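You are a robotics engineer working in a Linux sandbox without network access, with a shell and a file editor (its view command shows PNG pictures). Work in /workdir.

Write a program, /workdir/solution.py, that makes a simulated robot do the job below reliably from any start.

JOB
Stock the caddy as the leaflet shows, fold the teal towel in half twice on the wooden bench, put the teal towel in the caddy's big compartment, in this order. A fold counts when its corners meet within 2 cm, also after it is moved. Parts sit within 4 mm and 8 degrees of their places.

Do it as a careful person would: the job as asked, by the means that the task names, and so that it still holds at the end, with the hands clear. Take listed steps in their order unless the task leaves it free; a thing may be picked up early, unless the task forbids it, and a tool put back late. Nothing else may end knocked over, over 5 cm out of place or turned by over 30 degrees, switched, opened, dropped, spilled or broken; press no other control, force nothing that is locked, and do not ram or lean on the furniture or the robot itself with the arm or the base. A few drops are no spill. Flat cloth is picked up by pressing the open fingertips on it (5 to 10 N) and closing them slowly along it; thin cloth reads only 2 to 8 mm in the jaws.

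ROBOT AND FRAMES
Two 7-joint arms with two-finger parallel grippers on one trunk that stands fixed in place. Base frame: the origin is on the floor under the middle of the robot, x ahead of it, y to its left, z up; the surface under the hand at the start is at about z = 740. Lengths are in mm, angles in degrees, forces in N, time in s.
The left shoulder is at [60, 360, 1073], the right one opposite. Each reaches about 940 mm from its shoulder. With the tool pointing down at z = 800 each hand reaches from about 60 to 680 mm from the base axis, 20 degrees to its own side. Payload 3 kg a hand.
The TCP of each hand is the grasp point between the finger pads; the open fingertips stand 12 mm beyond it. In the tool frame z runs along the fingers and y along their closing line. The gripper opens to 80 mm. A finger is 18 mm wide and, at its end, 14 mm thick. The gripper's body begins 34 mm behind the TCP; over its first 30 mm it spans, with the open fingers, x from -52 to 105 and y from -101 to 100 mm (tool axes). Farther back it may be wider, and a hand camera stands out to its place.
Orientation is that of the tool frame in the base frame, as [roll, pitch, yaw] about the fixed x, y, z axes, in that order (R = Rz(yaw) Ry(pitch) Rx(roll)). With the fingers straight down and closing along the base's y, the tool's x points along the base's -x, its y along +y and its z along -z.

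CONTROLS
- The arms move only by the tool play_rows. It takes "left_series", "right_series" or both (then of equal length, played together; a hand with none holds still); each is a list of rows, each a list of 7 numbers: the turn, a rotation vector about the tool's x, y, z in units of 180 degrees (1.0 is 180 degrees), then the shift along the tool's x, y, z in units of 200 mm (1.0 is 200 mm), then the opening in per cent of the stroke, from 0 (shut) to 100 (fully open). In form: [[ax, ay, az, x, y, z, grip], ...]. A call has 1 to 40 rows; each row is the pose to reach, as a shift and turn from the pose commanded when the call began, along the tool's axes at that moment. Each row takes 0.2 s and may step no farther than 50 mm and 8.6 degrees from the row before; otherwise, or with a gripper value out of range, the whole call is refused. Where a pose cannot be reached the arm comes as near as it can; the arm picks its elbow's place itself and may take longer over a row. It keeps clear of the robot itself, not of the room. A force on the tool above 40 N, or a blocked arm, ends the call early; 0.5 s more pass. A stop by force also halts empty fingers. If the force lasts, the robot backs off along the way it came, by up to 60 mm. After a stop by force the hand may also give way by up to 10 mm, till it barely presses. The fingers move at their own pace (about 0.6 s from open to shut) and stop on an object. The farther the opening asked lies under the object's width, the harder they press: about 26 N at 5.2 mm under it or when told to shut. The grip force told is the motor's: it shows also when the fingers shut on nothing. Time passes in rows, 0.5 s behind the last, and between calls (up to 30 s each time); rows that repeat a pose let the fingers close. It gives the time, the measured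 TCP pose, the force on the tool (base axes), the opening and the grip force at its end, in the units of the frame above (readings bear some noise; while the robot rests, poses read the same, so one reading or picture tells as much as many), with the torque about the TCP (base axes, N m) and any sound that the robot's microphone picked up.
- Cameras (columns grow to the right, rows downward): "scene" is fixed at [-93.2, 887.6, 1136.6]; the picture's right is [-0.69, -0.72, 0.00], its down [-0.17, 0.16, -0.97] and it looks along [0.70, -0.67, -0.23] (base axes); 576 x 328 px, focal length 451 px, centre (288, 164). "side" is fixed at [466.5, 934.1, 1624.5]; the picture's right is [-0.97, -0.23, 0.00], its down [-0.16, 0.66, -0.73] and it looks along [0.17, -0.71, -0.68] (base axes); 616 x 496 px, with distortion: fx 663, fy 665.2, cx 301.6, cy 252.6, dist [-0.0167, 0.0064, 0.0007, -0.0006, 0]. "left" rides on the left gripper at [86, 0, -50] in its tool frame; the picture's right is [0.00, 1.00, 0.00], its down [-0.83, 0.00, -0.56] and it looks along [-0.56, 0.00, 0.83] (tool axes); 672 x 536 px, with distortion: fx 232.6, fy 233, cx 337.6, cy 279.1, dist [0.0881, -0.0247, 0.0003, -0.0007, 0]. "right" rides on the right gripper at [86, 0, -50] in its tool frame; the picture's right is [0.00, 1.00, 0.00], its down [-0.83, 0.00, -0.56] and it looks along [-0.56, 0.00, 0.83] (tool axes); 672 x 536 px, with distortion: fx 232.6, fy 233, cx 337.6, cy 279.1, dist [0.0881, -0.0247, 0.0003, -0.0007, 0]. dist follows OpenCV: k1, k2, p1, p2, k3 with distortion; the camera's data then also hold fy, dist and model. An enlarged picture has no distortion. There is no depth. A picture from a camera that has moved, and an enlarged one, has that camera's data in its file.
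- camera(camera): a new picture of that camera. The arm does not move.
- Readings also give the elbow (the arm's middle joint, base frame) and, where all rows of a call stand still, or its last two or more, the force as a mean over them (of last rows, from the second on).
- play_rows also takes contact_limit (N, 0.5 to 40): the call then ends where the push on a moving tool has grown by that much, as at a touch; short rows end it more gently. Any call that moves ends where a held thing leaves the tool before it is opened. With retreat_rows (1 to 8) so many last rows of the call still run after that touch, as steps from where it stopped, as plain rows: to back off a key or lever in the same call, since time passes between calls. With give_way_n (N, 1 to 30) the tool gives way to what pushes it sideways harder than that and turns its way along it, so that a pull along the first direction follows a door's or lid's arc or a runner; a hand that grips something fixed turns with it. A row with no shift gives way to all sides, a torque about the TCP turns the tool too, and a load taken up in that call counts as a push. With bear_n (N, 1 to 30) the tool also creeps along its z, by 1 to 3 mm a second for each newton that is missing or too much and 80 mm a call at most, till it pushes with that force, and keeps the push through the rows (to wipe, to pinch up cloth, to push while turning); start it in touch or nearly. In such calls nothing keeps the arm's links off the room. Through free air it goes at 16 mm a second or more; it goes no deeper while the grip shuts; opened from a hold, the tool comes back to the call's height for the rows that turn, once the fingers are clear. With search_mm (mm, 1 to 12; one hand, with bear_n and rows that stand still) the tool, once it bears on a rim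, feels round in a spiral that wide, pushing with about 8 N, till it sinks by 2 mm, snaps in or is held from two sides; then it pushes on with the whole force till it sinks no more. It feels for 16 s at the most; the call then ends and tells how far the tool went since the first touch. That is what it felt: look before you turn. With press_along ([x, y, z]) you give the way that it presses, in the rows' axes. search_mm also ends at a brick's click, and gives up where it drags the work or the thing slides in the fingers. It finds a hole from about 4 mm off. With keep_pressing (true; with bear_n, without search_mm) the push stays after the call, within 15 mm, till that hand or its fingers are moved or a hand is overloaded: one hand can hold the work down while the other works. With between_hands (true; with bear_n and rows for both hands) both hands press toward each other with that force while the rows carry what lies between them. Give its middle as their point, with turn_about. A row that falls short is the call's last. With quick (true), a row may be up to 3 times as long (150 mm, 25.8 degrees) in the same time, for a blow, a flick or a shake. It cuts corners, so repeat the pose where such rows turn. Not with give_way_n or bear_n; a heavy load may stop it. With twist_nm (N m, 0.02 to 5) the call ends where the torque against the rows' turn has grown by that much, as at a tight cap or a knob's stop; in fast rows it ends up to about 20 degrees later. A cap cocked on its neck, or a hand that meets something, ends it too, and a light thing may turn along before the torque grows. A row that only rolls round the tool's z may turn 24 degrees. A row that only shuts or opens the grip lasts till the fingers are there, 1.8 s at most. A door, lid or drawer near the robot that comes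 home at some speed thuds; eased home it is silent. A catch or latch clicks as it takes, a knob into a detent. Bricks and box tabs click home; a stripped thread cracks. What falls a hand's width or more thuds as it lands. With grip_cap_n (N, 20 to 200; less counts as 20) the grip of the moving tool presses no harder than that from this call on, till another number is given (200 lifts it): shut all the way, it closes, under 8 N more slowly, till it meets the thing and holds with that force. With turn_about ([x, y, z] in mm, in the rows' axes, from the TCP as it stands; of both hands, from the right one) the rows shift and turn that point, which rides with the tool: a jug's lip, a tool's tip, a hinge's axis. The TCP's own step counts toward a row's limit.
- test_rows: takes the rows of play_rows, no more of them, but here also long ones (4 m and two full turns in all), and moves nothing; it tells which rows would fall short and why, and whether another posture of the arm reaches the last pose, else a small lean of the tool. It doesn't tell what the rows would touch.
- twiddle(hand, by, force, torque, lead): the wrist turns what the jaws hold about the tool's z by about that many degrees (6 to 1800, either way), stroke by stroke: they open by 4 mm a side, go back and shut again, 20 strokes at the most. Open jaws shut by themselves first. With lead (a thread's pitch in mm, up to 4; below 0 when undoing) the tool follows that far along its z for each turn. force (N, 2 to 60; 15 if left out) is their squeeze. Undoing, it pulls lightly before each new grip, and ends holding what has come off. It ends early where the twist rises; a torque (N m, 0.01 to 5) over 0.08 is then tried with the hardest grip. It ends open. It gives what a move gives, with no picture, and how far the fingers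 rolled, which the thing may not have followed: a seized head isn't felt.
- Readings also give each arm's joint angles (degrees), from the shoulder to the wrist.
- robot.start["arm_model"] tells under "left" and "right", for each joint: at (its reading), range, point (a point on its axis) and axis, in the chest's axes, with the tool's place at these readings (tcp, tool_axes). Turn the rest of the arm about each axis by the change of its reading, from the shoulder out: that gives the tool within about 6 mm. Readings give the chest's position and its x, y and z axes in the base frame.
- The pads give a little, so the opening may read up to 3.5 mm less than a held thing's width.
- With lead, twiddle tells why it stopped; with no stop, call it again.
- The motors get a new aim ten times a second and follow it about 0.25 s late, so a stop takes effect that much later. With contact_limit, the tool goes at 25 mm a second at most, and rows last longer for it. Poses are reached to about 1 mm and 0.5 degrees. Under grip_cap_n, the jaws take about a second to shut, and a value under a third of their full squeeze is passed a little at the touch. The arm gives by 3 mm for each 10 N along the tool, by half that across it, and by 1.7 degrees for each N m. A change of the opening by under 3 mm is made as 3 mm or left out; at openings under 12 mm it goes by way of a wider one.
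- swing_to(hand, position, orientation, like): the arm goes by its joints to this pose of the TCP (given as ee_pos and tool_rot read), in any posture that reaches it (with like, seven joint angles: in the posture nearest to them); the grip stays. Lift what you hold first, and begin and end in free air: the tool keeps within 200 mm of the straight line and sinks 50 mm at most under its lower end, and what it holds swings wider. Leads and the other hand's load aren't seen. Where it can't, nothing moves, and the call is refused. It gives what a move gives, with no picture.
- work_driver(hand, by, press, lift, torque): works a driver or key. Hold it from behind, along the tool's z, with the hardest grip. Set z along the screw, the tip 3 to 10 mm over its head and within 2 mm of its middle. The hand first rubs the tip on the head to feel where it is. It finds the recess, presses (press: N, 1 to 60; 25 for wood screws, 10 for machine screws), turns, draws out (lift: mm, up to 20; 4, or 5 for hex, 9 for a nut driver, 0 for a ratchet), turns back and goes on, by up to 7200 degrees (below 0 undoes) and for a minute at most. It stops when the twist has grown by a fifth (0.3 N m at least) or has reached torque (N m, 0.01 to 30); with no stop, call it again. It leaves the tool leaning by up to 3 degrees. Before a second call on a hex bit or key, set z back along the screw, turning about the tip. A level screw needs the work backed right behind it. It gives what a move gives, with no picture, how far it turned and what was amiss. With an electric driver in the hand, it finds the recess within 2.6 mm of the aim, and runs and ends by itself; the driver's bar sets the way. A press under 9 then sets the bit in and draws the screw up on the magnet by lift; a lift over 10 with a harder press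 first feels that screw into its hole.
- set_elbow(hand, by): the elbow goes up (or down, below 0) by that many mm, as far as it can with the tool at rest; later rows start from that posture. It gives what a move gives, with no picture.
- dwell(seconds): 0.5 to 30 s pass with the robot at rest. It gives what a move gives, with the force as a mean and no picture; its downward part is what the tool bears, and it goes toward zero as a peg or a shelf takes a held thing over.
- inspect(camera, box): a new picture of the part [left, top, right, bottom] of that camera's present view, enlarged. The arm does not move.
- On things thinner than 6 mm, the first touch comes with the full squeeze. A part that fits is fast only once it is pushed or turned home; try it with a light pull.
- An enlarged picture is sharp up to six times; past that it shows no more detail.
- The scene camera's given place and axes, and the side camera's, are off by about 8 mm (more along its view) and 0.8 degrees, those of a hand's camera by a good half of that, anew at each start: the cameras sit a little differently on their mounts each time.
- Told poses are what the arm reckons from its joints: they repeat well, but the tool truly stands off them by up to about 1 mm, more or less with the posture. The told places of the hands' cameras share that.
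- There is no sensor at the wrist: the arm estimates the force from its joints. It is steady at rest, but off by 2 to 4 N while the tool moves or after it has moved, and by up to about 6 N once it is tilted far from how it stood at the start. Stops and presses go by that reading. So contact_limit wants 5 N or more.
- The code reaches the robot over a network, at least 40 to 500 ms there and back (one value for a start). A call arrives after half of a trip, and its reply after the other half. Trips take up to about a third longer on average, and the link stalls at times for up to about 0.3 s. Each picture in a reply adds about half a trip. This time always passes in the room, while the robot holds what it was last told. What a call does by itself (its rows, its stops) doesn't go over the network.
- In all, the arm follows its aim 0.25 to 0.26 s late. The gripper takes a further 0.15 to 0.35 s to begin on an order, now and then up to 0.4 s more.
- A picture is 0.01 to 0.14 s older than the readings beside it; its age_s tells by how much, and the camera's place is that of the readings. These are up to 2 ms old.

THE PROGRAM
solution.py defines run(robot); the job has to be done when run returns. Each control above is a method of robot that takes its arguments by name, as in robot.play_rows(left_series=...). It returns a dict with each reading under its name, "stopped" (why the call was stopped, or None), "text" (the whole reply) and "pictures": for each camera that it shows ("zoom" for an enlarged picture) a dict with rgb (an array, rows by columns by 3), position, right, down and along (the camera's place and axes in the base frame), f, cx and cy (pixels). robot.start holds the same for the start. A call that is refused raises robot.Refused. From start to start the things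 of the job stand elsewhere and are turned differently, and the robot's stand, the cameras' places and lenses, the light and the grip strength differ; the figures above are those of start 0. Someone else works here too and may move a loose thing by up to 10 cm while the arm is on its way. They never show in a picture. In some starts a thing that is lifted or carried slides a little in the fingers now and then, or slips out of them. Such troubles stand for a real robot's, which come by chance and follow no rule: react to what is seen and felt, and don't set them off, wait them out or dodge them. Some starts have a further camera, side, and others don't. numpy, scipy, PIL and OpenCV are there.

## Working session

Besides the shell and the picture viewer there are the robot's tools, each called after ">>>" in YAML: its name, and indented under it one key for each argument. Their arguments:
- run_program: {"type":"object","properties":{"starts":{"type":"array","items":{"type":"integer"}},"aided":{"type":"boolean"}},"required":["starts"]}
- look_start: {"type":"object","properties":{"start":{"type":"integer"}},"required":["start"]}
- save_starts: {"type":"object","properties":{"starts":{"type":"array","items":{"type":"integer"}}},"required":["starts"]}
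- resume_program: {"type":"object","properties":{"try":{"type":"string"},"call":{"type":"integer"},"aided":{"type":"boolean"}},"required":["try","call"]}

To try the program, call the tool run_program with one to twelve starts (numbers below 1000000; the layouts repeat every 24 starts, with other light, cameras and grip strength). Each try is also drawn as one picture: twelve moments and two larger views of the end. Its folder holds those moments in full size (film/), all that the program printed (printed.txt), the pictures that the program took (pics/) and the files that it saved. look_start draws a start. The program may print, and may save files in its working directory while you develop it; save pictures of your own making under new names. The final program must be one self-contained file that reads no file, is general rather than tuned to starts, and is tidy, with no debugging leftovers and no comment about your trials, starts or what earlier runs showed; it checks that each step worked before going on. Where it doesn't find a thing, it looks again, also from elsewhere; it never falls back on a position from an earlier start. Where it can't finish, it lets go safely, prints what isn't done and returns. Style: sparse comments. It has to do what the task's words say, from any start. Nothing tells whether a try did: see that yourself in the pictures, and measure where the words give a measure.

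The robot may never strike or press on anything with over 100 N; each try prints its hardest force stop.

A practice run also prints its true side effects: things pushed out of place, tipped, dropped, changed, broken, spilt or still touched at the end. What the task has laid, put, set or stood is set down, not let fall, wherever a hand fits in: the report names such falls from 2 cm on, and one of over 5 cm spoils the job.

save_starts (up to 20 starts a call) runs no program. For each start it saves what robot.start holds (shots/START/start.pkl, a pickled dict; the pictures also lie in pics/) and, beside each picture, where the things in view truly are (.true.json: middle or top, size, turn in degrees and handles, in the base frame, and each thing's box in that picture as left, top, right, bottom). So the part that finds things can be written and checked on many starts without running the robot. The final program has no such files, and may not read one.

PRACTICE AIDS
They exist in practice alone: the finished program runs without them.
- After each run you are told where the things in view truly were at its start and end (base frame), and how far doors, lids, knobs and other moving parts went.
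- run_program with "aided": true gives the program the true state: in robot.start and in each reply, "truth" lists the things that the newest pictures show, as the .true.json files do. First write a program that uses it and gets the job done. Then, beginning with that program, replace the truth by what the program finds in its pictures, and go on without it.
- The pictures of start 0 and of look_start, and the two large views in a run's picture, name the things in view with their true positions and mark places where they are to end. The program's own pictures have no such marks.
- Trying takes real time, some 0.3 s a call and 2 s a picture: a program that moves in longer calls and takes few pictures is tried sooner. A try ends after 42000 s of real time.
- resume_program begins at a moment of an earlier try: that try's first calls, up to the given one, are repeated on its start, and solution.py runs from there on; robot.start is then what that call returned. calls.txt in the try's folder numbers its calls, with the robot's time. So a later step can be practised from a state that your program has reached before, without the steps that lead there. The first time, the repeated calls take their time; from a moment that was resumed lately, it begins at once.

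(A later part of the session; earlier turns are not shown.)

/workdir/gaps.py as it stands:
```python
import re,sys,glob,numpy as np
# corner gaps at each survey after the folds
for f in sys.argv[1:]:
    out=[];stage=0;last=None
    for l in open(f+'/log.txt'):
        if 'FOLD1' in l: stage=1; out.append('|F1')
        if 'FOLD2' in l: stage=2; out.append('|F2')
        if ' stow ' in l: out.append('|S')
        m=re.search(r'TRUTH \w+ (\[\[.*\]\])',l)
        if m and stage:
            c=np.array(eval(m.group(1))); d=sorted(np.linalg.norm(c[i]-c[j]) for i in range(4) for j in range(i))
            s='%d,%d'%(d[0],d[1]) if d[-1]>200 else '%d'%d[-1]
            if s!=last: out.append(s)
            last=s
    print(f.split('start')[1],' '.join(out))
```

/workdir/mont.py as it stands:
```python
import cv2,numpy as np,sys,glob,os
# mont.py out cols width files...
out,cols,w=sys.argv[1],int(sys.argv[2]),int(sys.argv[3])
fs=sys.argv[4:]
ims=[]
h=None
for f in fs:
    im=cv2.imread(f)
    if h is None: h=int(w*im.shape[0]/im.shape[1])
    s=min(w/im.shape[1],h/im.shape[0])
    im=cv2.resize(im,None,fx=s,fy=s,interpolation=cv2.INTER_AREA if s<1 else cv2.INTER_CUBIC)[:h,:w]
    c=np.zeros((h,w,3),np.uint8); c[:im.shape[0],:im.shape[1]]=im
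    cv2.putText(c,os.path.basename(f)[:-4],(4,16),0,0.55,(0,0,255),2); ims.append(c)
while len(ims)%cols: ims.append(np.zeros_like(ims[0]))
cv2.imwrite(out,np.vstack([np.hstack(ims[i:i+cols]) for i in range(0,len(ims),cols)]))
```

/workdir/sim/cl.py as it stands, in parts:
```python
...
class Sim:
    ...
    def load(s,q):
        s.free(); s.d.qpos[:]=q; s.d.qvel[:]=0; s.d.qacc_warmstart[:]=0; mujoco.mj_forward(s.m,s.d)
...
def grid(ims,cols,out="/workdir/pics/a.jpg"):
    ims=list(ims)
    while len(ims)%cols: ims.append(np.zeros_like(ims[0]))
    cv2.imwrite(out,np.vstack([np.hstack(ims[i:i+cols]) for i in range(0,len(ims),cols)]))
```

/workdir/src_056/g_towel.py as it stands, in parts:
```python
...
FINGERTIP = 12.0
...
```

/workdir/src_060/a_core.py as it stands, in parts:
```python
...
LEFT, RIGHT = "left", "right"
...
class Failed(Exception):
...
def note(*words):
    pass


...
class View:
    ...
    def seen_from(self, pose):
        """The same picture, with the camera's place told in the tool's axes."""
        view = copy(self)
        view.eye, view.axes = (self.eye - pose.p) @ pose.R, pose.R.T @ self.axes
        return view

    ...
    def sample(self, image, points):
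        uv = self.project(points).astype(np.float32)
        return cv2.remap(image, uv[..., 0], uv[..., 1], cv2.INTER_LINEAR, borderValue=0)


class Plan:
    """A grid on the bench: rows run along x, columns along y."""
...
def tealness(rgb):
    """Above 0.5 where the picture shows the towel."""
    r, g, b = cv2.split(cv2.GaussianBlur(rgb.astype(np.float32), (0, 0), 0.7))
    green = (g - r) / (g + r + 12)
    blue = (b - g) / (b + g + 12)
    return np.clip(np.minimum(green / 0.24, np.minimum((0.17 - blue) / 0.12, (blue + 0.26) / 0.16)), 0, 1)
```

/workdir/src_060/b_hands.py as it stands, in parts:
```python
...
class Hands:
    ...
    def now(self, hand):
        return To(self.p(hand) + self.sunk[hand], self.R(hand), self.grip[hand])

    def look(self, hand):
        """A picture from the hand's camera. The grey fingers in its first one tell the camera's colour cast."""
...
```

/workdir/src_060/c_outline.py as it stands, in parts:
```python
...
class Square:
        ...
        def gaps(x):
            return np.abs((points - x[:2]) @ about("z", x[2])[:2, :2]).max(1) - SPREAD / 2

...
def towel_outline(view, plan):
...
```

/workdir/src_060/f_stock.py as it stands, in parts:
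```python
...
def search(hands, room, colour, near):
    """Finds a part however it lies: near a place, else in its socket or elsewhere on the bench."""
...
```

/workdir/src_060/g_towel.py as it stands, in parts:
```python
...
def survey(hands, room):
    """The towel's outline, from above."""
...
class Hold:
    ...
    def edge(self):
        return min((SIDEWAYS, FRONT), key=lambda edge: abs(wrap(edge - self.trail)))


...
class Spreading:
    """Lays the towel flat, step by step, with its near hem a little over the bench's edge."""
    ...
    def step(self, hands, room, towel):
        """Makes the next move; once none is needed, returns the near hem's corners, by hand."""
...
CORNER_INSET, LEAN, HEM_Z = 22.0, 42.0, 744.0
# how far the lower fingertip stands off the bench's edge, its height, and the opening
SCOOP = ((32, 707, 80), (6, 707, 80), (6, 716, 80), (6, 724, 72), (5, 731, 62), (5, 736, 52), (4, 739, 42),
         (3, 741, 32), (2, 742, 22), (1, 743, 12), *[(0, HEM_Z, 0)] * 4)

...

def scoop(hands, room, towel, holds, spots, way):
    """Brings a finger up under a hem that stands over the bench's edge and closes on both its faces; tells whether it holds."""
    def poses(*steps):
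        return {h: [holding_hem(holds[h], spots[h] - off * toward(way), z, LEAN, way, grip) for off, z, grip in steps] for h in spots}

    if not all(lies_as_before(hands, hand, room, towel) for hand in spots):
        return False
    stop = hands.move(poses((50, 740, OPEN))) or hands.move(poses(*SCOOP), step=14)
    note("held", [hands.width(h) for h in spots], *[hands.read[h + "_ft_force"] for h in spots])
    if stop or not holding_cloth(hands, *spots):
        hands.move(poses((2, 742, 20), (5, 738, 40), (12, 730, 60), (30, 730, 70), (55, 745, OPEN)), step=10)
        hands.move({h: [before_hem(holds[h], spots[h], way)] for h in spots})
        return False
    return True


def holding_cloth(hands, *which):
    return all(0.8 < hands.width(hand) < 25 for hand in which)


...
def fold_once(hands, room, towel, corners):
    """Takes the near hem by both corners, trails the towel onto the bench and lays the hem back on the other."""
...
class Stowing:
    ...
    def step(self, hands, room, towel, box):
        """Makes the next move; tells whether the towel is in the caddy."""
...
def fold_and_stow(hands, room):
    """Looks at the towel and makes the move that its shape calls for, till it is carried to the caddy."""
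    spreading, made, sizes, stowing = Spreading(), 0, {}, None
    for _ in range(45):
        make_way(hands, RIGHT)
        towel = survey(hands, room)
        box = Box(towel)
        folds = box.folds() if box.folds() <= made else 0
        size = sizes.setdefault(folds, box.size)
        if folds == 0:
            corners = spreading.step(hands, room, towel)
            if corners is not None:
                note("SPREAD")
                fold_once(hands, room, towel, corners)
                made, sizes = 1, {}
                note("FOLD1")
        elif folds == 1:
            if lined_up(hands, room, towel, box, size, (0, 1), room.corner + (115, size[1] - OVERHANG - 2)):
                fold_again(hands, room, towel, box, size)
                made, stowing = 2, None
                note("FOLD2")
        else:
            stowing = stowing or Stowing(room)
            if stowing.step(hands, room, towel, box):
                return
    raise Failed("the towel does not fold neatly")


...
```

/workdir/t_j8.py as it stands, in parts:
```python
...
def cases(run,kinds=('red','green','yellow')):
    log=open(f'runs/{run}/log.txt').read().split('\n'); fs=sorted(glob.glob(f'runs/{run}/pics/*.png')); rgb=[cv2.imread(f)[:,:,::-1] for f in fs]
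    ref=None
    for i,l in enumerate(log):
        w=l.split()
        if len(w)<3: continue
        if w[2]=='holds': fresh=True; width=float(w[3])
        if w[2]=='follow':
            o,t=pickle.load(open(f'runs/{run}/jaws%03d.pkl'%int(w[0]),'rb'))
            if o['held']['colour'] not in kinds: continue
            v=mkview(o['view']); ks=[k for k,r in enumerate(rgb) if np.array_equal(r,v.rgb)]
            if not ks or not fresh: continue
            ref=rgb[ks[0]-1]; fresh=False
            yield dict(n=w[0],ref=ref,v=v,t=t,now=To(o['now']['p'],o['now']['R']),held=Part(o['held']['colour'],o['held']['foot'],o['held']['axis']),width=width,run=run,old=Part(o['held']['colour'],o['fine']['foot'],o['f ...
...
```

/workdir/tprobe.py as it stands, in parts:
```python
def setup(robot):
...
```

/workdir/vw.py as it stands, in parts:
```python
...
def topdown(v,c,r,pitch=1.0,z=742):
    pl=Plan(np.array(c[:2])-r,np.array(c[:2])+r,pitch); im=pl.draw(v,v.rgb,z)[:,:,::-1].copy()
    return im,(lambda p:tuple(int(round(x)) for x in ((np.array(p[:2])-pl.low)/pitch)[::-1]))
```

```bash
cd /workdir && python3 signed.py runs/060_* runs/056_* 2>&1 | head -30; python3 gaps.py runs/060_* runs/056_* | head -30
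```

```text
 101 F2  -3/ 19  -3/  5 -12/  4 z30 | pre  -3/ 21   0/  6 -10/  3 z20 | r t-18 side  168 z 782 [6.7] | end   7/-33   8/-39 -28/-53 z 3
 107 F2  -1/  0   1/  2  -1/  0 z 4 | pre   0/  1   1/  2  -1/  0 z 4 | r t-18 side -180 z 797 [6.6] | end   4/  0   4/  0  -1/-10 z 5
 109 F2  -6/  2  10/ -2  -2/ -6 z 5 | pre  -6/  1  10/ -2  -2/ -6 z 5 | l t  0 side    0 z 779 [6.5] | end   1/  8   9/  2  -4/ -1 z 4
 111 F2  -2/ -1   5/  0  -8/ -2 z 4 | pre  -2/ -1   5/  0  -8/ -2 z 3 | r t  0 side  180 z 780 [6.6] | end   6/  2  11/  2   0/ -2 z 5
 114 F2   6/ -2   6/ -2   0/ -6 z 4 | pre   5/ -2   6/ -2   0/ -6 z 4 | r t  0 side -180 z 780 [4.9] | end   8/  0   9/  0   0/ -8 z 5
 115 F2   0/ -2   3/ -2  -3/  2 z 8 | pre   0/ -1   2/ -2  -4/ -3 z 5 | l t  0 side -180 z 780 [6.2] | end   7/  5   9/  3   3/  3 z 5
 116 F2  -4/  0   6/  0 -76/ 71 z12 | pre  -4/ -2   7/ -2 -74/ 72 z10 | l t  0 side -180 z 780 [7.2] | end   8/  8  11/  5   0/  0 z 5
 118 F2  -4/  3   0/  0  -8/  2 z 6 | pre  -3/  4   1/  0  -8/  2 z 6 | l t  0 side    0 z 779 [4.6] | end   2/  7   5/  3   0/  8 z 5
 119 F2   3/ -4   6/ -2  -2/ -5 z 5 | pre   4/ -3   7/ -2  -2/ -5 z 5 | r t-18 side  180 z 797 [6.2] | end   7/ -3   8/ -3   0/ -8 z 4
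  96 F2  -3/ -1   0/ -2 -10/ -5 z 5 | pre  -3/ -2   0/ -2 -11/ -5 z 6 | l t  0 side    0 z 779 [4.6] | end   2/  5   8/ 12   4/ 22 z 5
  99 F2  -7/ -1   3/  1  -7/ -3 z 4 | pre  -6/ -1   3/  0  -7/ -5 z 4 | r t-18 side -180 z 797 [6.4] | end   1/  5   8/  6   0/  4 z 3
  49 F2  -4/  0  -2/  0 -13/ -1 z 4 | pre  -5/  1  -3/  1 -14/ -2 z 4 | l t 15 side  180 z 797 [4.7] | end   6/  6   8/  3   1/  2 z 4
  52 F2  -1/ 20 -12/  8 -18/  8 z 5 | pre   0/ 20 -12/  8 -18/  8 z 4 | r t-18 side -180 z 797 [3.4] | end   1/ 17   1/ 15 -34/ -4 z 5
  54 F2   0/  4   4/ -2  -2/  0 z 4 | pre   2/  4   4/ -2  -2/  0 z 5 | l t  0 side -180 z 780 [6.3] | end   5/  7   8/  1   2/  0 z 5
  55 F2   0/ -1   7/ -1   1/  0 z 7 | pre   0/ -1   7/ -1   0/  0 z 7 | l t  0 side    0 z 779 [4.5] | end   3/  0   6/  0   0/ -1 z 8
  56 F2  -2/  1   0/  1 -11/  0 z 6 | pre  -2/  1  -1/  0 -11/ -1 z 6 | r t-18 side    0 z 781 [4.5] | end   6/  6   7/  2   1/  0 z 7
  57 F2  -3/ -1   5/  0  -3/ -1 z 6 | pre  -3/ -2   4/  2  -4/ -2 z 6 | l t  0 side -180 z 780 [5] | end   5/  2   6/  0   0/ -2 z 6
  58 F2   5/ -1   7/  0   0/ -1 z 6 | pre   5/ -1   6/  0   0/ -1 z 6 | r t-18 side    0 z 781 [4.4] | end   8/  3  10/  3   4/  1 z 6
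  60 F2  -6/  0   3/ -1  -7/ -6 z 5 | pre  -6/  1   2/ -1  -7/ -5 z 5 | l t  0 side -180 z 780 [6.5] | end   2/  6   6/  1   1/  1 z 5
  62 F2   1/  0  -4/  0  -8/ -1 z 4 | pre   1/  0  -4/ -1  -8/ -2 z 5 | r t-18 side    0 z 781 [6.1] | end   4/ -2   4/ -2  -1/ -6 z 5
101 |F1 3,17 2,17 |F2 34 31 30 31 28 27 |S 63 60
107 |F1 2,4 2,8 |F2 4 |S 28 11 12
109 |F1 2,7 3,6 |F2 16 |S 18 15
111 |F1 3,3 2,3 |F2 13 |S 18 12
112 
114 |F1 2,6 3,6 4,5 |F2 7 |S 21 13
115 |F1 1,3 2,3 2,2 1,2 1,3 |F2 8 9 7 6 7 |S 31 10
116 |F1 1,4 2,4 |F2 108 109 |S 27 13
118 |F1 4,7 3,7 6,6 4,7 4,6 |F2 10 |S 20 9
119 |F1 2,5 1,5 3,5 |F2 8 9 |S 28 11 9
96 |F1 2,3 |F2 12 13 12 13 |S 34 28 23
99 |F1 7,10 7,14 |F2 11 12 11 |S 22 13 10
49 |F1 2,5 |F2 13 14 |S 23 10 9
50 
52 |F1 3,20 2,20 |F2 20 21 |S 52 43 42
54 |F1 3,4 4,4 |F2 7 6 |S 27 9
55 |F1 1,3 1,2 1,3 |F2 9 |S 24 9
56 |F1 2,4 1,3 |F2 12 |S 31 10 11
57 |F1 2,3 2,4 |F2 9 10 9 |S 28 8
58 |F1 3,5 5,5 |F2 9 8 |S 28 11 12
60 |F1 3,7 4,7 |F2 11 10 |S 31 8
62 |F1 3,5 2,7 |F2 9 10 |S 35 9 8
65 
69 
```

```bash
cd /workdir && cat t_v.py; grep -n "FOLD\|SPREAD\| held \|box\|stow" runs/060_start116/log.txt | head -30; ls runs/060_start116/pics | tail -32 | grep png; ls runs/060_start116 runs/060_start116/film | head -40
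```

```text
exec(open('/workdir/off.py').read())
# t_v.py cols run:pic[:radius] ... top-down crops centred on the towel
ims=[]
for a in sys.argv[2:]:
    run,pic,*r=a.split(':'); f=glob.glob(f'runs/{run}/pics/{pic}_*.png')[0]; hand=f[:-4].split('_')[-1]
    log=open(f'runs/{run}/log.txt').read(); ms=re.findall(r'mount (\[.*?\])',log); m=np.array(eval(ms[0 if hand=='right' else -1])) if ms else None
    v=load(f,m); o=towel_outline(v,Plan((400,-700),(1000,400),2.0)); rad=float(r[0]) if r else 165
    im,_=topdown(v,o.middle,rad,rad/230,745); im=np.ascontiguousarray(im[::-1,::-1][:460,:460]); cv2.putText(im,a[4:],(3,14),0,0.5,(0,0,255),1); ims.append(im)
grid(ims,int(sys.argv[1]))
157:242 434.4 SPREAD
164:250 450.5 held [2.2,2.2] [4.7,0.1,12.3] [-0.3,1.1,3.3]
170:261 475.7 FOLD1
172:263 479.9 box [75,176] -0.5 [150,296] 97.4 way [38.7,-50.4]
176:272 489.8 box [115,129] -0.3 [149,290] 97.0 way [-0.4,-0.3]
179:276 499.8 held [4.1] [-2.3,4.1,7.1]
180:281 510.3 FOLD2
187:292 533.4 box [75,251] 1.3 [154,153] 95.8 way [-24.3,-3]
191:301 543.5 box [52,250] 1.6 [153,154] 95.2 way [-0.3,-2.4]
195:305 553.2 stow left 0 10.8 [717,160,780] -180.0 0.3 0.1
198:309 570.0 held [7.2] [0.7,-0.8,5.3]
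295_left.png
296_right.png
305_right.png
310_right.png
314_right.png
316_right.png
326_right.png
331_right.png
336_right.png
341_right.png
345_right.png
347_right.png
352_left.png
357_left.png
360_left.png
366_left.png
runs/060_start116:
calls.txt
film
film.png
jaws041.pkl
jaws044.pkl
jaws060.pkl
jaws063.pkl
jaws079.pkl
jaws082.pkl
jaws147.pkl
jaws150.pkl
jaws166.pkl
jaws169.pkl
jaws185.pkl
jaws188.pkl
jaws204.pkl
jaws207.pkl
log.txt
pics
printed.txt
solution.py

runs/060_start116/film:
00_0s.png
01_28s.png
02_59s.png
03_86s.png
04_112s.png
05_143s.png
06_194s.png
07_243s.png
08_306s.png
09_387s.png
10_506s.png
11_597s.png
```

```bash
cd /workdir && python3 t_v.py 3 060_start116:314 060_start116:326:130 060_start116:345:130; sed -n 1,3p runs/060_start116/calls.txt | cut -c1-200; grep -n "TRUTH" runs/060_start116/log.txt | sed -n '8,30p' | cut -c1-170
```

```text
1 3.6 s play_rows
2 3.7 s camera
3 7.7 s play_rows
160:247 444.6   TRUTH left [[276,320,741],[279,30,741],[-15,24,733],[-15,316,734]] top 744.0 open 0.99
162:248 444.6   TRUTH right [[276,320,741],[279,30,741],[-15,24,733],[-15,316,734]] top 744.0 open 0.99
165:254 458.9   TRUTH left [[7,324,745],[5,32,751],[109,28,857],[108,314,858]] top 858.0 open 0.59
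166:255 458.9   TRUTH right [[7,324,745],[5,32,751],[109,28,857],[108,314,858]] top 858.0 open 0.59
171:263 479.9   TRUTH right [[7,324,744],[3,30,742],[2,30,743],[6,320,745]] top 751.0 open 0.52
173:268 485.1   TRUTH right [[7,324,744],[3,30,742],[2,30,743],[6,320,745]] top 751.0 open 0.52
175:272 489.8   TRUTH right [[46,274,743],[42,-16,732],[41,-18,733],[45,270,744]] top 751.0 open 0.51
177:274 492.9   TRUTH right [[46,274,743],[42,-16,732],[41,-18,733],[45,270,744]] top 751.0 open 0.51
181:283 512.4   TRUTH right [[46,270,741],[117,194,753],[46,276,747],[45,266,742]] top 763.0 open 0.26
184:288 525.8   TRUTH right [[46,270,741],[116,192,751],[46,276,746],[45,266,742]] top 763.0 open 0.26
186:292 533.4   TRUTH right [[144,322,741],[71,248,751],[151,322,746],[141,322,742]] top 761.0 open 0.28
188:297 539.2   TRUTH right [[145,322,741],[70,248,750],[151,322,746],[141,322,742]] top 761.0 open 0.28
190:301 543.5   TRUTH right [[120,320,741],[46,248,751],[127,322,746],[116,322,742]] top 762.0 open 0.28
192:303 546.9   TRUTH right [[120,320,741],[46,248,751],[127,322,746],[116,322,742]] top 762.0 open 0.28
196:307 564.3   TRUTH left [[120,320,741],[46,248,751],[127,322,746],[116,322,742]] top 762.0 open 0.28
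199:312 580.1   TRUTH left [[246,760,954],[256,784,962],[257,776,947],[259,768,950]] top 1102.0 open 0.08
201:315 588.5   TRUTH left [[185,700,745],[187,700,750],[196,706,750],[197,702,745]] top 800.0 open 0.21
202:320 595.7   TRUTH left [[185,700,745],[186,700,750],[196,706,750],[197,702,745]] top 760.0 open 0.28
```

View /workdir/pics/a.jpg

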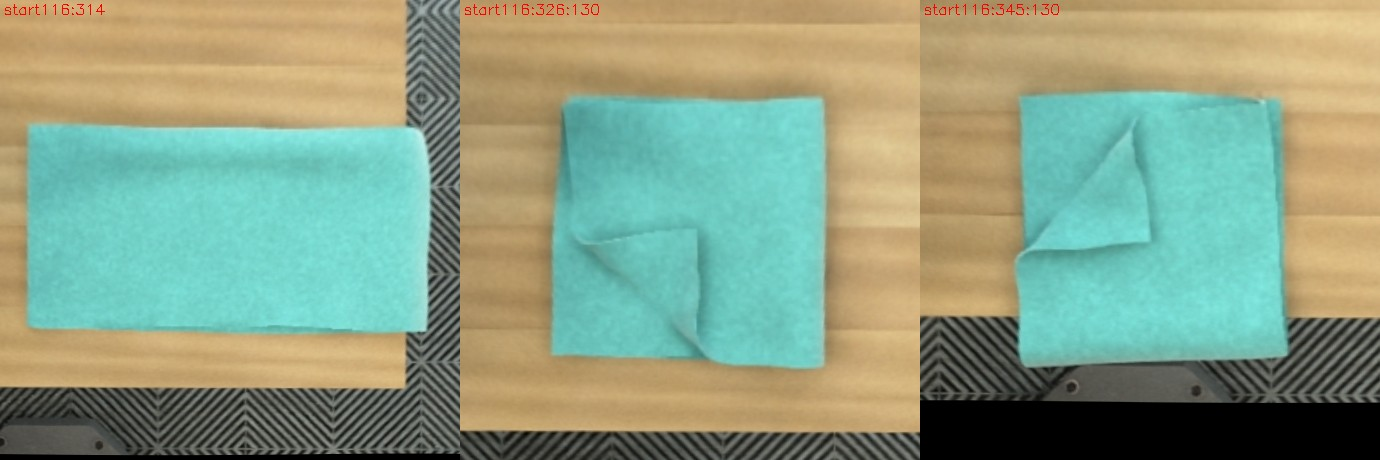

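```bash
cd /workdir && diff <(grep -A18 "^def fold_again" src_056/g_towel.py) <(grep -A18 "^def fold_again" src/g_towel.py); cat > f2pics.py <<'EOF'
exec(open('/workdir/off.py').read())
# the first survey after fold 2 in each run
ims=[]
for run in sys.argv[1:]:
    L=open(run+'/log.txt').read()
    m=re.search(r'(\d+) +\S+ FOLD2\n *(\d+)',L)
    if not m: continue
    n=int(m.group(2)); calls=open(run+'/calls.txt').read().splitlines()
    k=sum('camera' in c for c in calls[:n])
    fs=sorted(f for f in glob.glob(run+'/pics/*.png') if not f.split('/')[-1].startswith('000'))
    f=fs[k-1]; ms=re.findall(r'mount (\[.*?\])',L); v=load(f,np.array(eval(ms[0])))
    o=towel_outline(v,Plan((400,-700),(1000,400),1.0))
    im,_=topdown(v,o.middle,100,100/130,745); im=np.ascontiguousarray(im[::-1,::-1][:260,:260]); cv2.putText(im,run[5:8]+' '+run.split('start')[1]+' c%d'%len(o.creases),(3,14),0,0.5,(0,0,255),1); ims.append(im)
grid(ims,7)
EOF
python3 f2pics.py runs/056_* runs/060_*
```

```text
3,4c3,4
<     hold, left_end = tool(-90), box.point(-0.12, 1)
<     start = np.array([box.point(-0.12, -1)[0], room.corner[1] + 1])
---
>     hold, left_end = tool(-90), box.point(-0.06, 1)
>     start = np.array([box.point(-0.06, -1)[0], room.corner[1] + 1])
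12,13c12,13
<         hands.go(RIGHT, arc_at(0.03, 775, 38), arc_at(0.2, 830, 25), arc_at(0.5, 855, 0), arc_at(0.72, 835, -15), step=20)
<         hands.go(RIGHT, arc_at(0.92, 790, -18), arc_at(1, 757, -18), step=15)
---
>         hands.go(RIGHT, arc_at(0.03, 775, 38), arc_at(0.2, 830, 25), arc_at(0.5, 863, 0), arc_at(0.72, 846, -15), step=20)
>         hands.go(RIGHT, arc_at(0.92, 797, -18), arc_at(1, 757, -18), step=15)
```

View /workdir/pics/a.jpg

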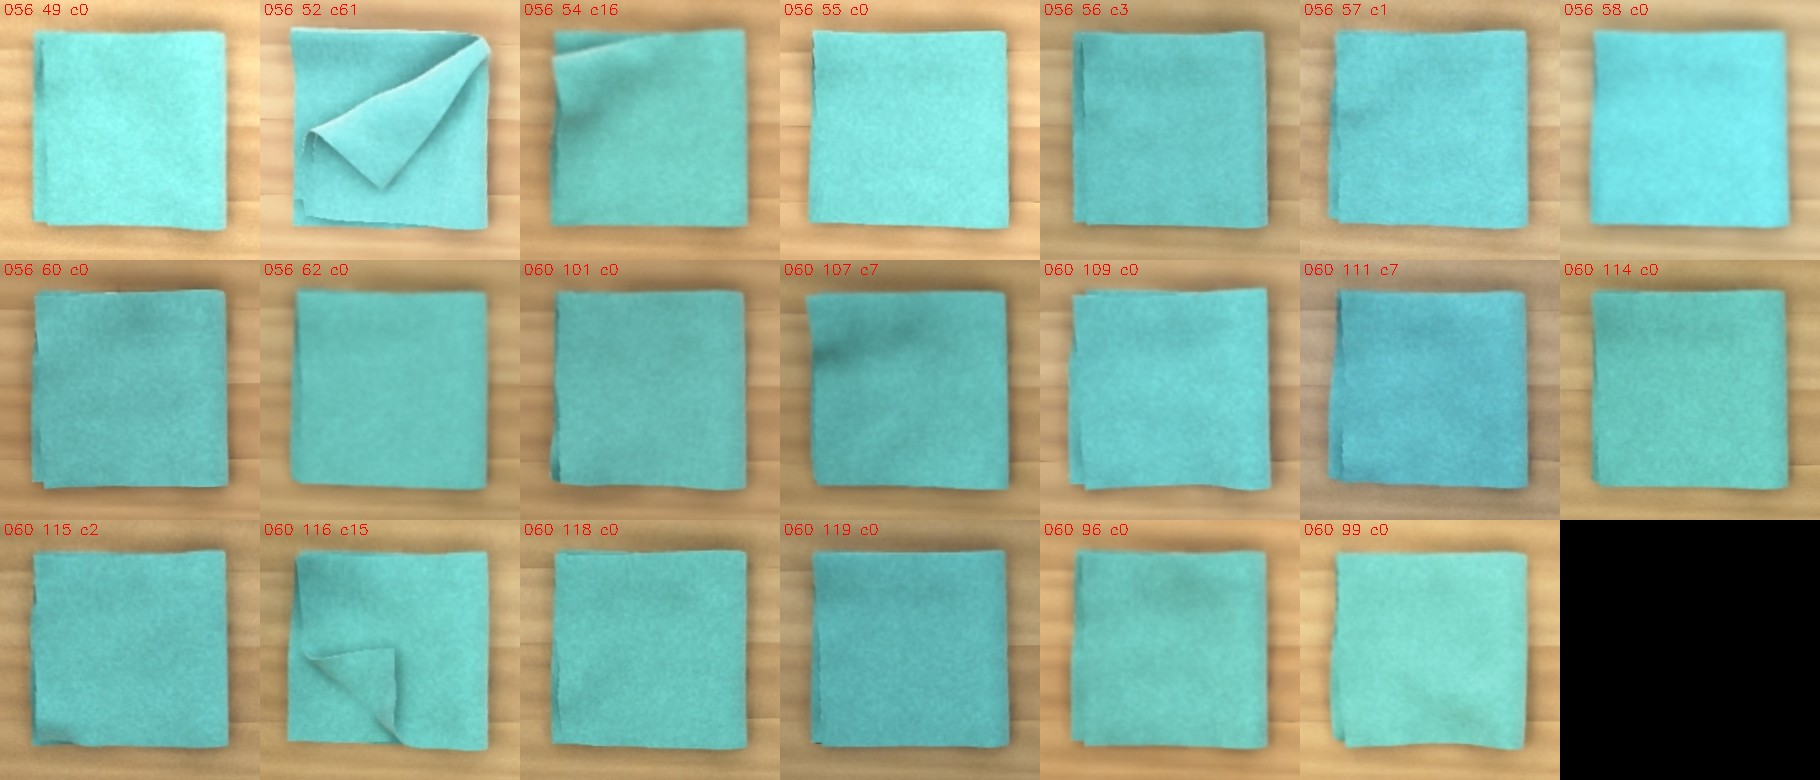

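```bash
cd /workdir && cat tprobe.py mounts.py; for r in 060_start101 056_start52 060_start118; do echo $r; grep -n "SPREAD\| held \|as before\|FOLD" runs/$r/log.txt | head -8; done
```

```text
def setup(robot):
    robot = Spy(robot); h = Hands(robot)
    f = sum(robot.camera(camera="scene")["pictures"]["scene"]["position"])
    t = robot.truth["grey caddy"]; b = robot.truth["wooden bench"]["top"]
    room = Room(np.array([b[0] - 410., b[1] - 620.]), Caddy(t["centre"], t["yaw"])); room.stocked = list(KINDS)
    k = min(MOUNTS, key=lambda k: abs(k - f)); note("f", f, k)
    h.mount = {RIGHT: np.array(MOUNTS[k][0], float), LEFT: np.array(MOUNTS[k][1], float)}
    Spy.origin = np.r_[room.corner, 0]
    return h, room
def gaps(h):
    cs = np.array(h.robot.truth["teal towel"]["own_corners"])
    note("GAPS", sorted(round(dist(cs[i], cs[j])) for i in range(4) for j in range(i)))
import glob,json
M={}
for f in sorted(glob.glob('runs/*/log.txt')):
    ms=[l.split() for l in open(f) if ' mount [' in l and float(l.split()[-1])<60]
    if len(ms)>=2 and int(f[5:8])>=44:
        try: M[round(sum(json.load(open(f[:-7]+'pics/000_scene.json'))['position']),1)]=(eval(ms[0][3]),eval(ms[1][3]))
        except FileNotFoundError: pass
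print('MOUNTS =',M)
060_start101
81:146 273.8 stopped stopped in row 4 (left hand): the held thing left the tool; the commanded pose is now the measured one
96:169 324.8 stopped stopped in row 4 (left hand): the held thing left the tool; the commanded pose is now the measured one
180:306 571.3 SPREAD
184:311 580.5 as before left 642 100.0
186:312 580.5 as before right 547 100.0
187:314 586.8 held [2.2,2.2] [-1.2,-0.9,1.8] [2.8,-0.1,2.6]
193:325 610.9 FOLD1
201:338 628.4 as before right 450 99.8
056_start52
165:254 456.4 SPREAD
169:259 465.8 as before left 563 100.0
171:260 465.8 as before right 477 100.0
172:262 471.8 held [1.8,2.1] [1,1,1.6] [1.4,1.4,8.7]
178:273 496.2 FOLD1
186:286 513.0 as before right 445 99.8
187:288 518.8 held [2.7] [1,1.8,5]
188:293 529.3 FOLD2
060_start118
144:236 395.7 SPREAD
148:241 405.6 as before left 607 99.7
150:242 405.6 as before right 498 100.0
151:244 411.9 held [11.8,2.1] [-2.5,-1.3,0] [1.7,1.2,10.8]
157:255 434.4 FOLD1
185:313 495.0 as before right 465 100.0
186:315 500.6 held [3.1] [-2.6,7.3,13.6]
187:320 512.0 FOLD2
```

```bash
cd /workdir && python3 - <<'EOF'
import re
p='src/g_towel.py'; s=open(p).read()
s=s.replace('''def scoop(hands, room, towel, holds, spots, way):
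    """Brings a finger up under a hem that stands over the bench's edge and closes on both its faces; tells whether it holds."""''','''def bite(hands, hand):
    """How far from the fingertips the cloth is seen to reach into the closed jaws."""
    view = hands.look(hand).seen_from(hands.now(hand))
    slit = np.array([[(0, y, z) for y in np.arange(-6, 6.1, 0.3)] for z in np.arange(FINGERTIP, -30, -0.5)])
    note("bite", hand, 0.5 * np.argmin(np.r_[view.sample(tealness(view.rgb), slit).max(1) > 0.35, False]))
    return 0.5 * np.argmin(np.r_[view.sample(tealness(view.rgb), slit).max(1) > 0.35, False])


def scoop(hands, room, towel, holds, spots, way):
    """Brings a finger up under a hem that stands over the bench's edge and closes on both its faces; tells whether it holds."""''')
s=s.replace('''    if stop or not holding_cloth(hands, *spots):
''','''    if stop or not holding_cloth(hands, *spots) or min(bite(hands, hand) for hand in spots) < 0:
''')
open(p,'w').write(s)
EOF
cat > q24.py <<'EOF'
def run(robot):
    h, room = setup(robot)
    towel = survey(h, room); sp = Spreading(); sp.clean = True
    corners = sp.step(h, room, towel)
    _lh = lower_hem
    def lh(hands, room, middle):
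        bite(hands, LEFT); bite(hands, RIGHT); return _lh(hands, room, middle)
    globals()["lower_hem"] = lh
    fold_once(h, room, towel, corners); survey(h, room); gaps(h)
EOF
./tb.sh q24.py; sed -n 300,308p runs/060_start101/calls.txt
```

```text
300 565.5 s play_rows
301 566.8 s play_rows
302 567.0 s camera
303 568.1 s play_rows
304 569.2 s play_rows
305 571.3 s play_rows
306 571.5 s camera
307 572.6 s play_rows
308 575.1 s swing_to
```

>>> resume_program:
  try: "060_start101"
  call: 305
  aided: true

```text
start 101: the program ran to its end; ended at 620 s after 28 calls; force stops 0; side effects: none; picture: runs/061_start101/film.png
truly, at the start (base frame, mm): grey caddy middle [735.0, -21.0, 762.0], turned -162.0 degrees; green brush middle [652.0, 275.0, 758.0], turned -90.0 degrees; red brush middle [652.0, 235.0, 758.0], turned -90.0 degrees; yellow brush middle [652.0, 195.0, 758.0], turned -90.0 degrees; orange bottle middle [821.0, 390.0, 801.0], turned 63.0 degrees; blue bottle middle [858.0, 201.0, 805.0], turned -90.0 degrees; purple jar middle [784.0, 199.0, 768.0], turned -90.0 degrees; pink jar middle [784.0, 271.0, 768.0], turned -90.0 degrees; teal towel middle [709.0, -463.0, 763.0], its own corners [[725.0, -443.0, 741.0], [760.0, -536.0, 741.0], [735.0, -499.0, 793.0], [600.0, -396.0, 741.0]], 26% lying open; wooden bench top [930.0, 0.0, 740.0], turned -90.0 degrees; caddy's big compartment top [759.0, 16.0, 744.0], turned -162.0 degrees; white drying tray middle [730.0, 235.0, 749.0], turned -90.0 degrees
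truly, at the end (base frame, mm): grey caddy middle [717.0, -19.0, 762.0], turned -161.0 degrees; green brush middle [708.0, -135.0, 821.0], turned -164.0 degrees; red brush middle [794.0, -106.0, 821.0], turned -150.0 degrees; yellow brush middle [751.0, -121.0, 821.0], turned -152.0 degrees; orange bottle middle [648.0, -157.0, 805.0], turned 27.0 degrees; blue bottle middle [854.0, -86.0, 805.0], turned -110.0 degrees; purple jar middle [621.0, -74.0, 768.0], turned -52.0 degrees; pink jar middle [589.0, 18.0, 768.0], turned -179.0 degrees; teal towel middle [619.0, -413.0, 742.0], its own corners [[538.0, -553.0, 742.0], [579.0, -269.0, 743.0], [560.0, -262.0, 742.0], [542.0, -556.0, 741.0]], 52% lying open; wooden bench top [930.0, 0.0, 740.0], turned -90.0 degrees; caddy's big compartment top [741.0, 18.0, 744.0], turned -161.0 degrees
```

```bash
cd /workdir; cut -c1-150 runs/061_start101/log.txt | head -30; ls runs/061_start101/pics/*.png; python3 mont.py pics/a.jpg 4 448 $(ls runs/061_start101/pics/*.png | grep -v "000_\|scene" | sed -n 2,9p)
```

```text
  1 571.3   TRUTH scene [[501,-566,731],[506,-271,725],[792,-272,741],[792,-562,741]] top 747.0 open 0.99
  1 571.3 f 1837.8 1837.8
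  3 572.5   TRUTH right [[-19,54,731],[-14,349,725],[272,348,741],[272,58,741]] top 747.0 open 0.99
  3 572.5 towel [125,203] 0.8 area 95.4 filled 98.7 creases 0 [24.8,20.6] True
  5 576.2 swing right [-32,-11,2,137,38,52,33] None
  6 580.0 swing left [106,60,-75,86,82,49,100] None
  8 581.5   TRUTH left [[-19,54,731],[-14,349,725],[272,348,741],[272,58,741]] top 747.0 open 0.99
  8 581.5 as before left 647 100.0
  9 581.5   TRUTH right [[-19,54,731],[-14,349,725],[272,348,741],[272,58,741]] top 747.0 open 0.99
  9 581.5 as before right 554 100.0
 11 589.4 held [2.9,2.2] [-3.3,0.8,0] [2.5,-0.1,8]
 12 589.4   TRUTH left [[-16,59,768],[4,334,741],[265,352,741],[269,58,741]] top 768.0 open 0.99
 12 589.4 bite left 10.0
 13 589.4   TRUTH right [[-16,59,768],[4,334,741],[265,352,741],[269,58,741]] top 768.0 open 0.99
 13 589.4 bite right 27.5
 17 599.5   TRUTH left [[106,59,863],[118,334,834],[39,358,742],[22,64,741]] top 863.0 open 0.52
 17 599.5 bite left 15.5
 18 599.5   TRUTH right [[106,59,863],[118,334,834],[39,358,742],[22,64,741]] top 863.0 open 0.52
 18 599.5 bite right 32.5
 19 599.5   TRUTH left [[106,59,863],[118,334,834],[39,358,742],[22,64,741]] top 863.0 open 0.52
 20 599.5   TRUTH right [[106,59,863],[118,334,834],[39,358,742],[22,64,741]] top 863.0 open 0.52
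 20 599.5 hem [[39,357],[21,64]]
 20 599.5 ends [69,332] [49.6,85.5]
 26 615.5 swing left [-30,-26,-1,148,-0,57,-30] None
 28 619.8   TRUTH right [[18,67,742],[59,351,743],[40,358,742],[22,64,741]] top 761.0 open 0.52
 28 619.8 GAPS [5,20,287,289,292,295]
runs/061_start101/pics/350_scene.png
runs/061_start101/pics/352_right.png
runs/061_start101/pics/357_left.png
runs/061_start101/pics/358_right.png
runs/061_start101/pics/361_left.png
runs/061_start101/pics/362_right.png
runs/061_start101/pics/366_left.png
runs/061_start101/pics/367_right.png
runs/061_start101/pics/368_left.png
runs/061_start101/pics/369_right.png
runs/061_start101/pics/378_right.png
```

View /workdir/pics/a.jpg

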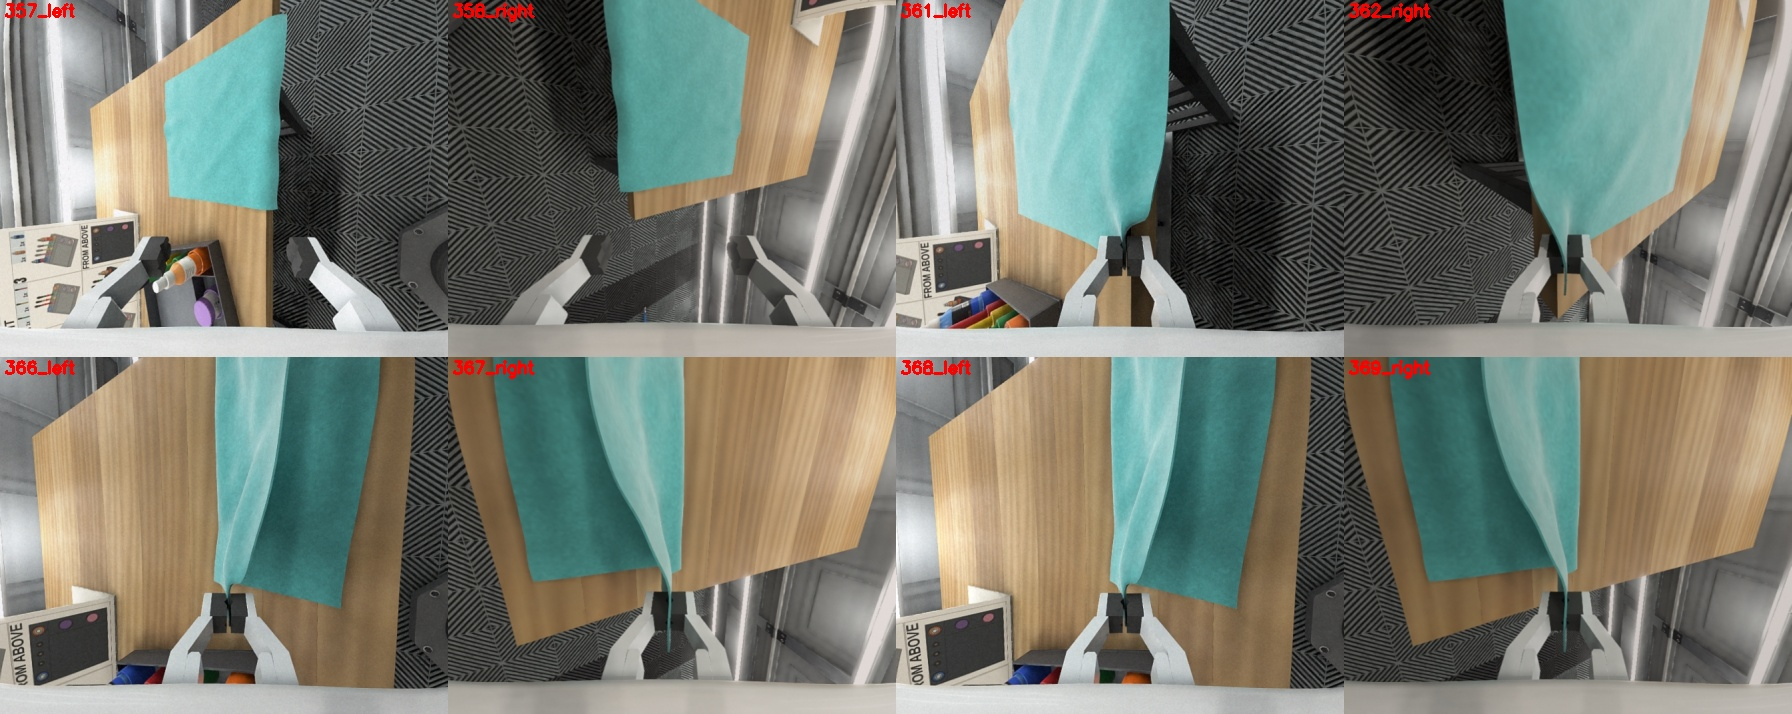

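```bash
cd /workdir && python3 - <<'EOF'
p='src/g_towel.py'; s=open(p).read()
s=s.replace('''SCOOP = ((32, 707, 80), (6, 707, 80), (6, 716, 80), (6, 724, 72), (5, 731, 62), (5, 736, 52), (4, 739, 42),
         (3, 741, 32), (2, 742, 22), (1, 743, 12), *[(0, HEM_Z, 0)] * 4)''','''SCOOP = ((32, 707, 80), (6, 707, 80), (6, 713, 80), (8, 720, 78), (10, 727, 72), (10, 733, 64), (9, 738, 54), (6, 741, 43),
         (3, 742, 32), (2, 743, 22), (1, 743, 12), *[(0, HEM_Z, 0)] * 4)''')
s=s.replace('''                made, sizes = 1, {}
''','''                spreading, made, sizes = Spreading(), 1, {}
''')
open(p,'w').write(s)
EOF
./tb.sh q24.py
```

```text
(no output)
```

>>> resume_program:
  try: "060_start101"
  call: 305
  aided: true

```text
start 101: the program ran to its end; ended at 635 s after 37 calls; force stops 0; side effects: none; picture: runs/062_start101/film.png
truly, at the start (base frame, mm): grey caddy middle [735.0, -21.0, 762.0], turned -162.0 degrees; green brush middle [652.0, 275.0, 758.0], turned -90.0 degrees; red brush middle [652.0, 235.0, 758.0], turned -90.0 degrees; yellow brush middle [652.0, 195.0, 758.0], turned -90.0 degrees; orange bottle middle [821.0, 390.0, 801.0], turned 63.0 degrees; blue bottle middle [858.0, 201.0, 805.0], turned -90.0 degrees; purple jar middle [784.0, 199.0, 768.0], turned -90.0 degrees; pink jar middle [784.0, 271.0, 768.0], turned -90.0 degrees; teal towel middle [709.0, -463.0, 763.0], its own corners [[725.0, -443.0, 741.0], [760.0, -536.0, 741.0], [735.0, -499.0, 793.0], [600.0, -396.0, 741.0]], 26% lying open; wooden bench top [930.0, 0.0, 740.0], turned -90.0 degrees; caddy's big compartment top [759.0, 16.0, 744.0], turned -162.0 degrees; white drying tray middle [730.0, 235.0, 749.0], turned -90.0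 degrees
truly, at the end (base frame, mm): grey caddy middle [717.0, -19.0, 762.0], turned -161.0 degrees; green brush middle [708.0, -135.0, 821.0], turned -164.0 degrees; red brush middle [794.0, -106.0, 821.0], turned -150.0 degrees; yellow brush middle [751.0, -121.0, 821.0], turned -152.0 degrees; orange bottle middle [648.0, -157.0, 805.0], turned 27.0 degrees; blue bottle middle [854.0, -86.0, 805.0], turned -110.0 degrees; purple jar middle [621.0, -74.0, 768.0], turned -52.0 degrees; pink jar middle [589.0, 18.0, 768.0], turned -179.0 degrees; teal towel middle [620.0, -425.0, 742.0], its own corners [[628.0, -567.0, 743.0], [643.0, -273.0, 742.0], [492.0, -288.0, 736.0], [518.0, -582.0, 741.0]], 70% lying open; wooden bench top [930.0, 0.0, 740.0], turned -90.0 degrees; caddy's big compartment top [741.0, 18.0, 744.0], turned -161.0 degrees
```

```bash
cd /workdir; cut -c1-150 runs/062_start101/log.txt | sed -n 10,30p
```

```text
  9 581.7 as before right 555 100.0
 11 588.2 held [2.6,2.2] [-1.8,1.7,3.4] [1.9,-1,4.8]
 12 588.2   TRUTH left [[-12,57,760],[4,347,743],[272,348,741],[272,58,741]] top 760.0 open 0.98
 12 588.2 bite left 15.0
 13 588.2   TRUTH right [[-12,57,760],[4,346,743],[272,348,741],[272,58,741]] top 760.0 open 0.98
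 13 588.2 bite right 27.5
 17 599.0   TRUTH left [[110,56,857],[120,348,834],[-20,333,741],[0,40,741]] top 857.0 open 0.61
 17 599.0 bite left 0.0
 18 599.0   TRUTH right [[110,56,857],[120,348,834],[-20,333,741],[0,40,741]] top 857.0 open 0.61
 18 599.0 bite right 29.0
 19 599.0   TRUTH left [[110,56,857],[120,348,834],[-20,333,741],[0,40,741]] top 857.0 open 0.61
 20 599.0   TRUTH right [[110,56,857],[120,348,834],[-20,333,741],[0,40,741]] top 857.0 open 0.61
 20 599.0 hem [[-21,334],[-2,40]]
 23 607.7   TRUTH left [[109,57,856],[120,347,836],[-13,334,742],[7,41,741]] top 856.0 open 0.58
 23 607.7 bite left 0.0
 24 607.7   TRUTH right [[109,57,856],[120,347,836],[-13,334,742],[7,41,741]] top 856.0 open 0.58
 24 607.7 bite right 29.5
 25 607.7   TRUTH left [[109,57,856],[120,347,837],[-13,334,742],[7,41,741]] top 856.0 open 0.58
 26 607.7   TRUTH right [[109,57,856],[120,347,837],[-13,334,742],[7,41,741]] top 856.0 open 0.58
 26 607.7 hem [[-14,334],[6,40]]
 29 616.3   TRUTH left [[109,57,855],[119,346,835],[-28,331,735],[-6,40,741]] top 855.0 open 0.62
```

```bash
cd /workdir && ls runs/062_start101/pics/*.png | head -8; python3 - <<'EOF'
import cv2,glob,numpy as np
ims=[]
for r in ('061','062'):
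    fs=sorted(glob.glob(f'runs/{r}_start101/pics/*_left.png'))
    for f in [x for x in fs if '000_' not in x][:3]:
        im=cv2.imread(f); c=im[240:460,230:450] if len(ims)%3 else im[200:420,280:500]
        ims.append(cv2.resize(c,(440,440),interpolation=cv2.INTER_CUBIC))
cv2.imwrite('pics/a.jpg',np.vstack([np.hstack(ims[:3]),np.hstack(ims[3:])]))
EOF
```

```text
runs/062_start101/pics/351_scene.png
runs/062_start101/pics/353_right.png
runs/062_start101/pics/358_left.png
runs/062_start101/pics/359_right.png
runs/062_start101/pics/362_left.png
runs/062_start101/pics/363_right.png
runs/062_start101/pics/367_left.png
runs/062_start101/pics/368_right.png
```

View /workdir/pics/a.jpg

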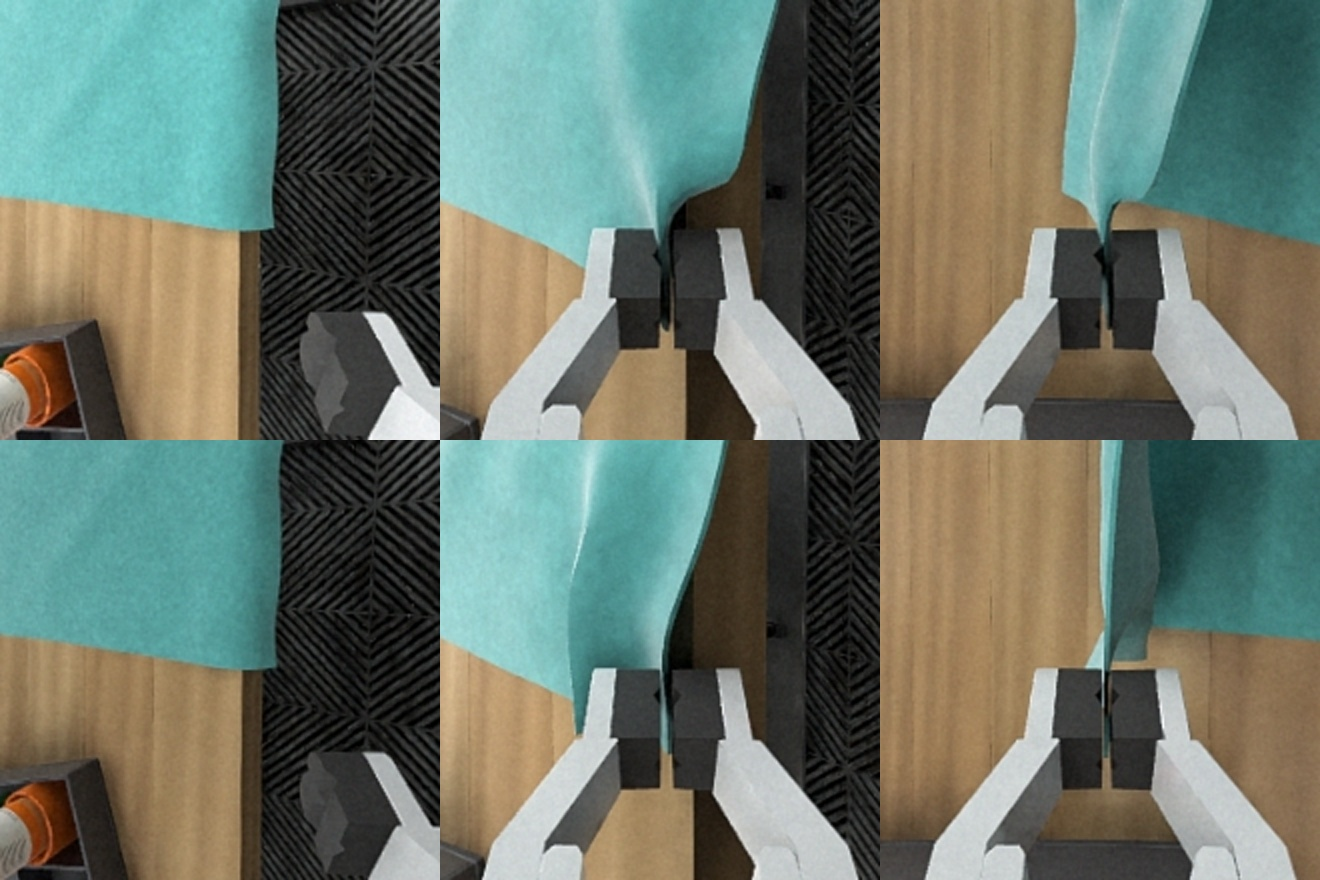

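```bash
cd /workdir && python3 - <<'EOF'
p='src/g_towel.py'; s=open(p).read()
s=s.replace('''SCOOP = ((32, 707, 80), (6, 707, 80), (6, 713, 80), (8, 720, 78), (10, 727, 72), (10, 733, 64), (9, 738, 54), (6, 741, 43),
         (3, 742, 32), (2, 743, 22), (1, 743, 12), *[(0, HEM_Z, 0)] * 4)''','''SCOOP = ((32, 703, 80), (3, 703, 80), (3, 706, 80), (3, 715, 80), (3, 724, 72), (3, 731, 62), (3, 736, 52), (3, 739, 42),
         (3, 741, 32), (2, 742, 22), (1, 743, 12), *[(0, HEM_Z, 0)] * 4)''')
open(p,'w').write(s)
EOF
cat > q25.py <<'EOF'
def run(robot):
    h, room = setup(robot)
    towel = survey(h, room); sp = Spreading(); sp.clean = True
    corners = sp.step(h, room, towel)
    _sc = scoop
    def sc(*a):
        _sc(*a); raise Failed("end")
    globals()["scoop"] = sc
    try: fold_once(h, room, towel, corners)
    except Failed: pass
EOF
./tb.sh q25.py
```

```text
(no output)
```

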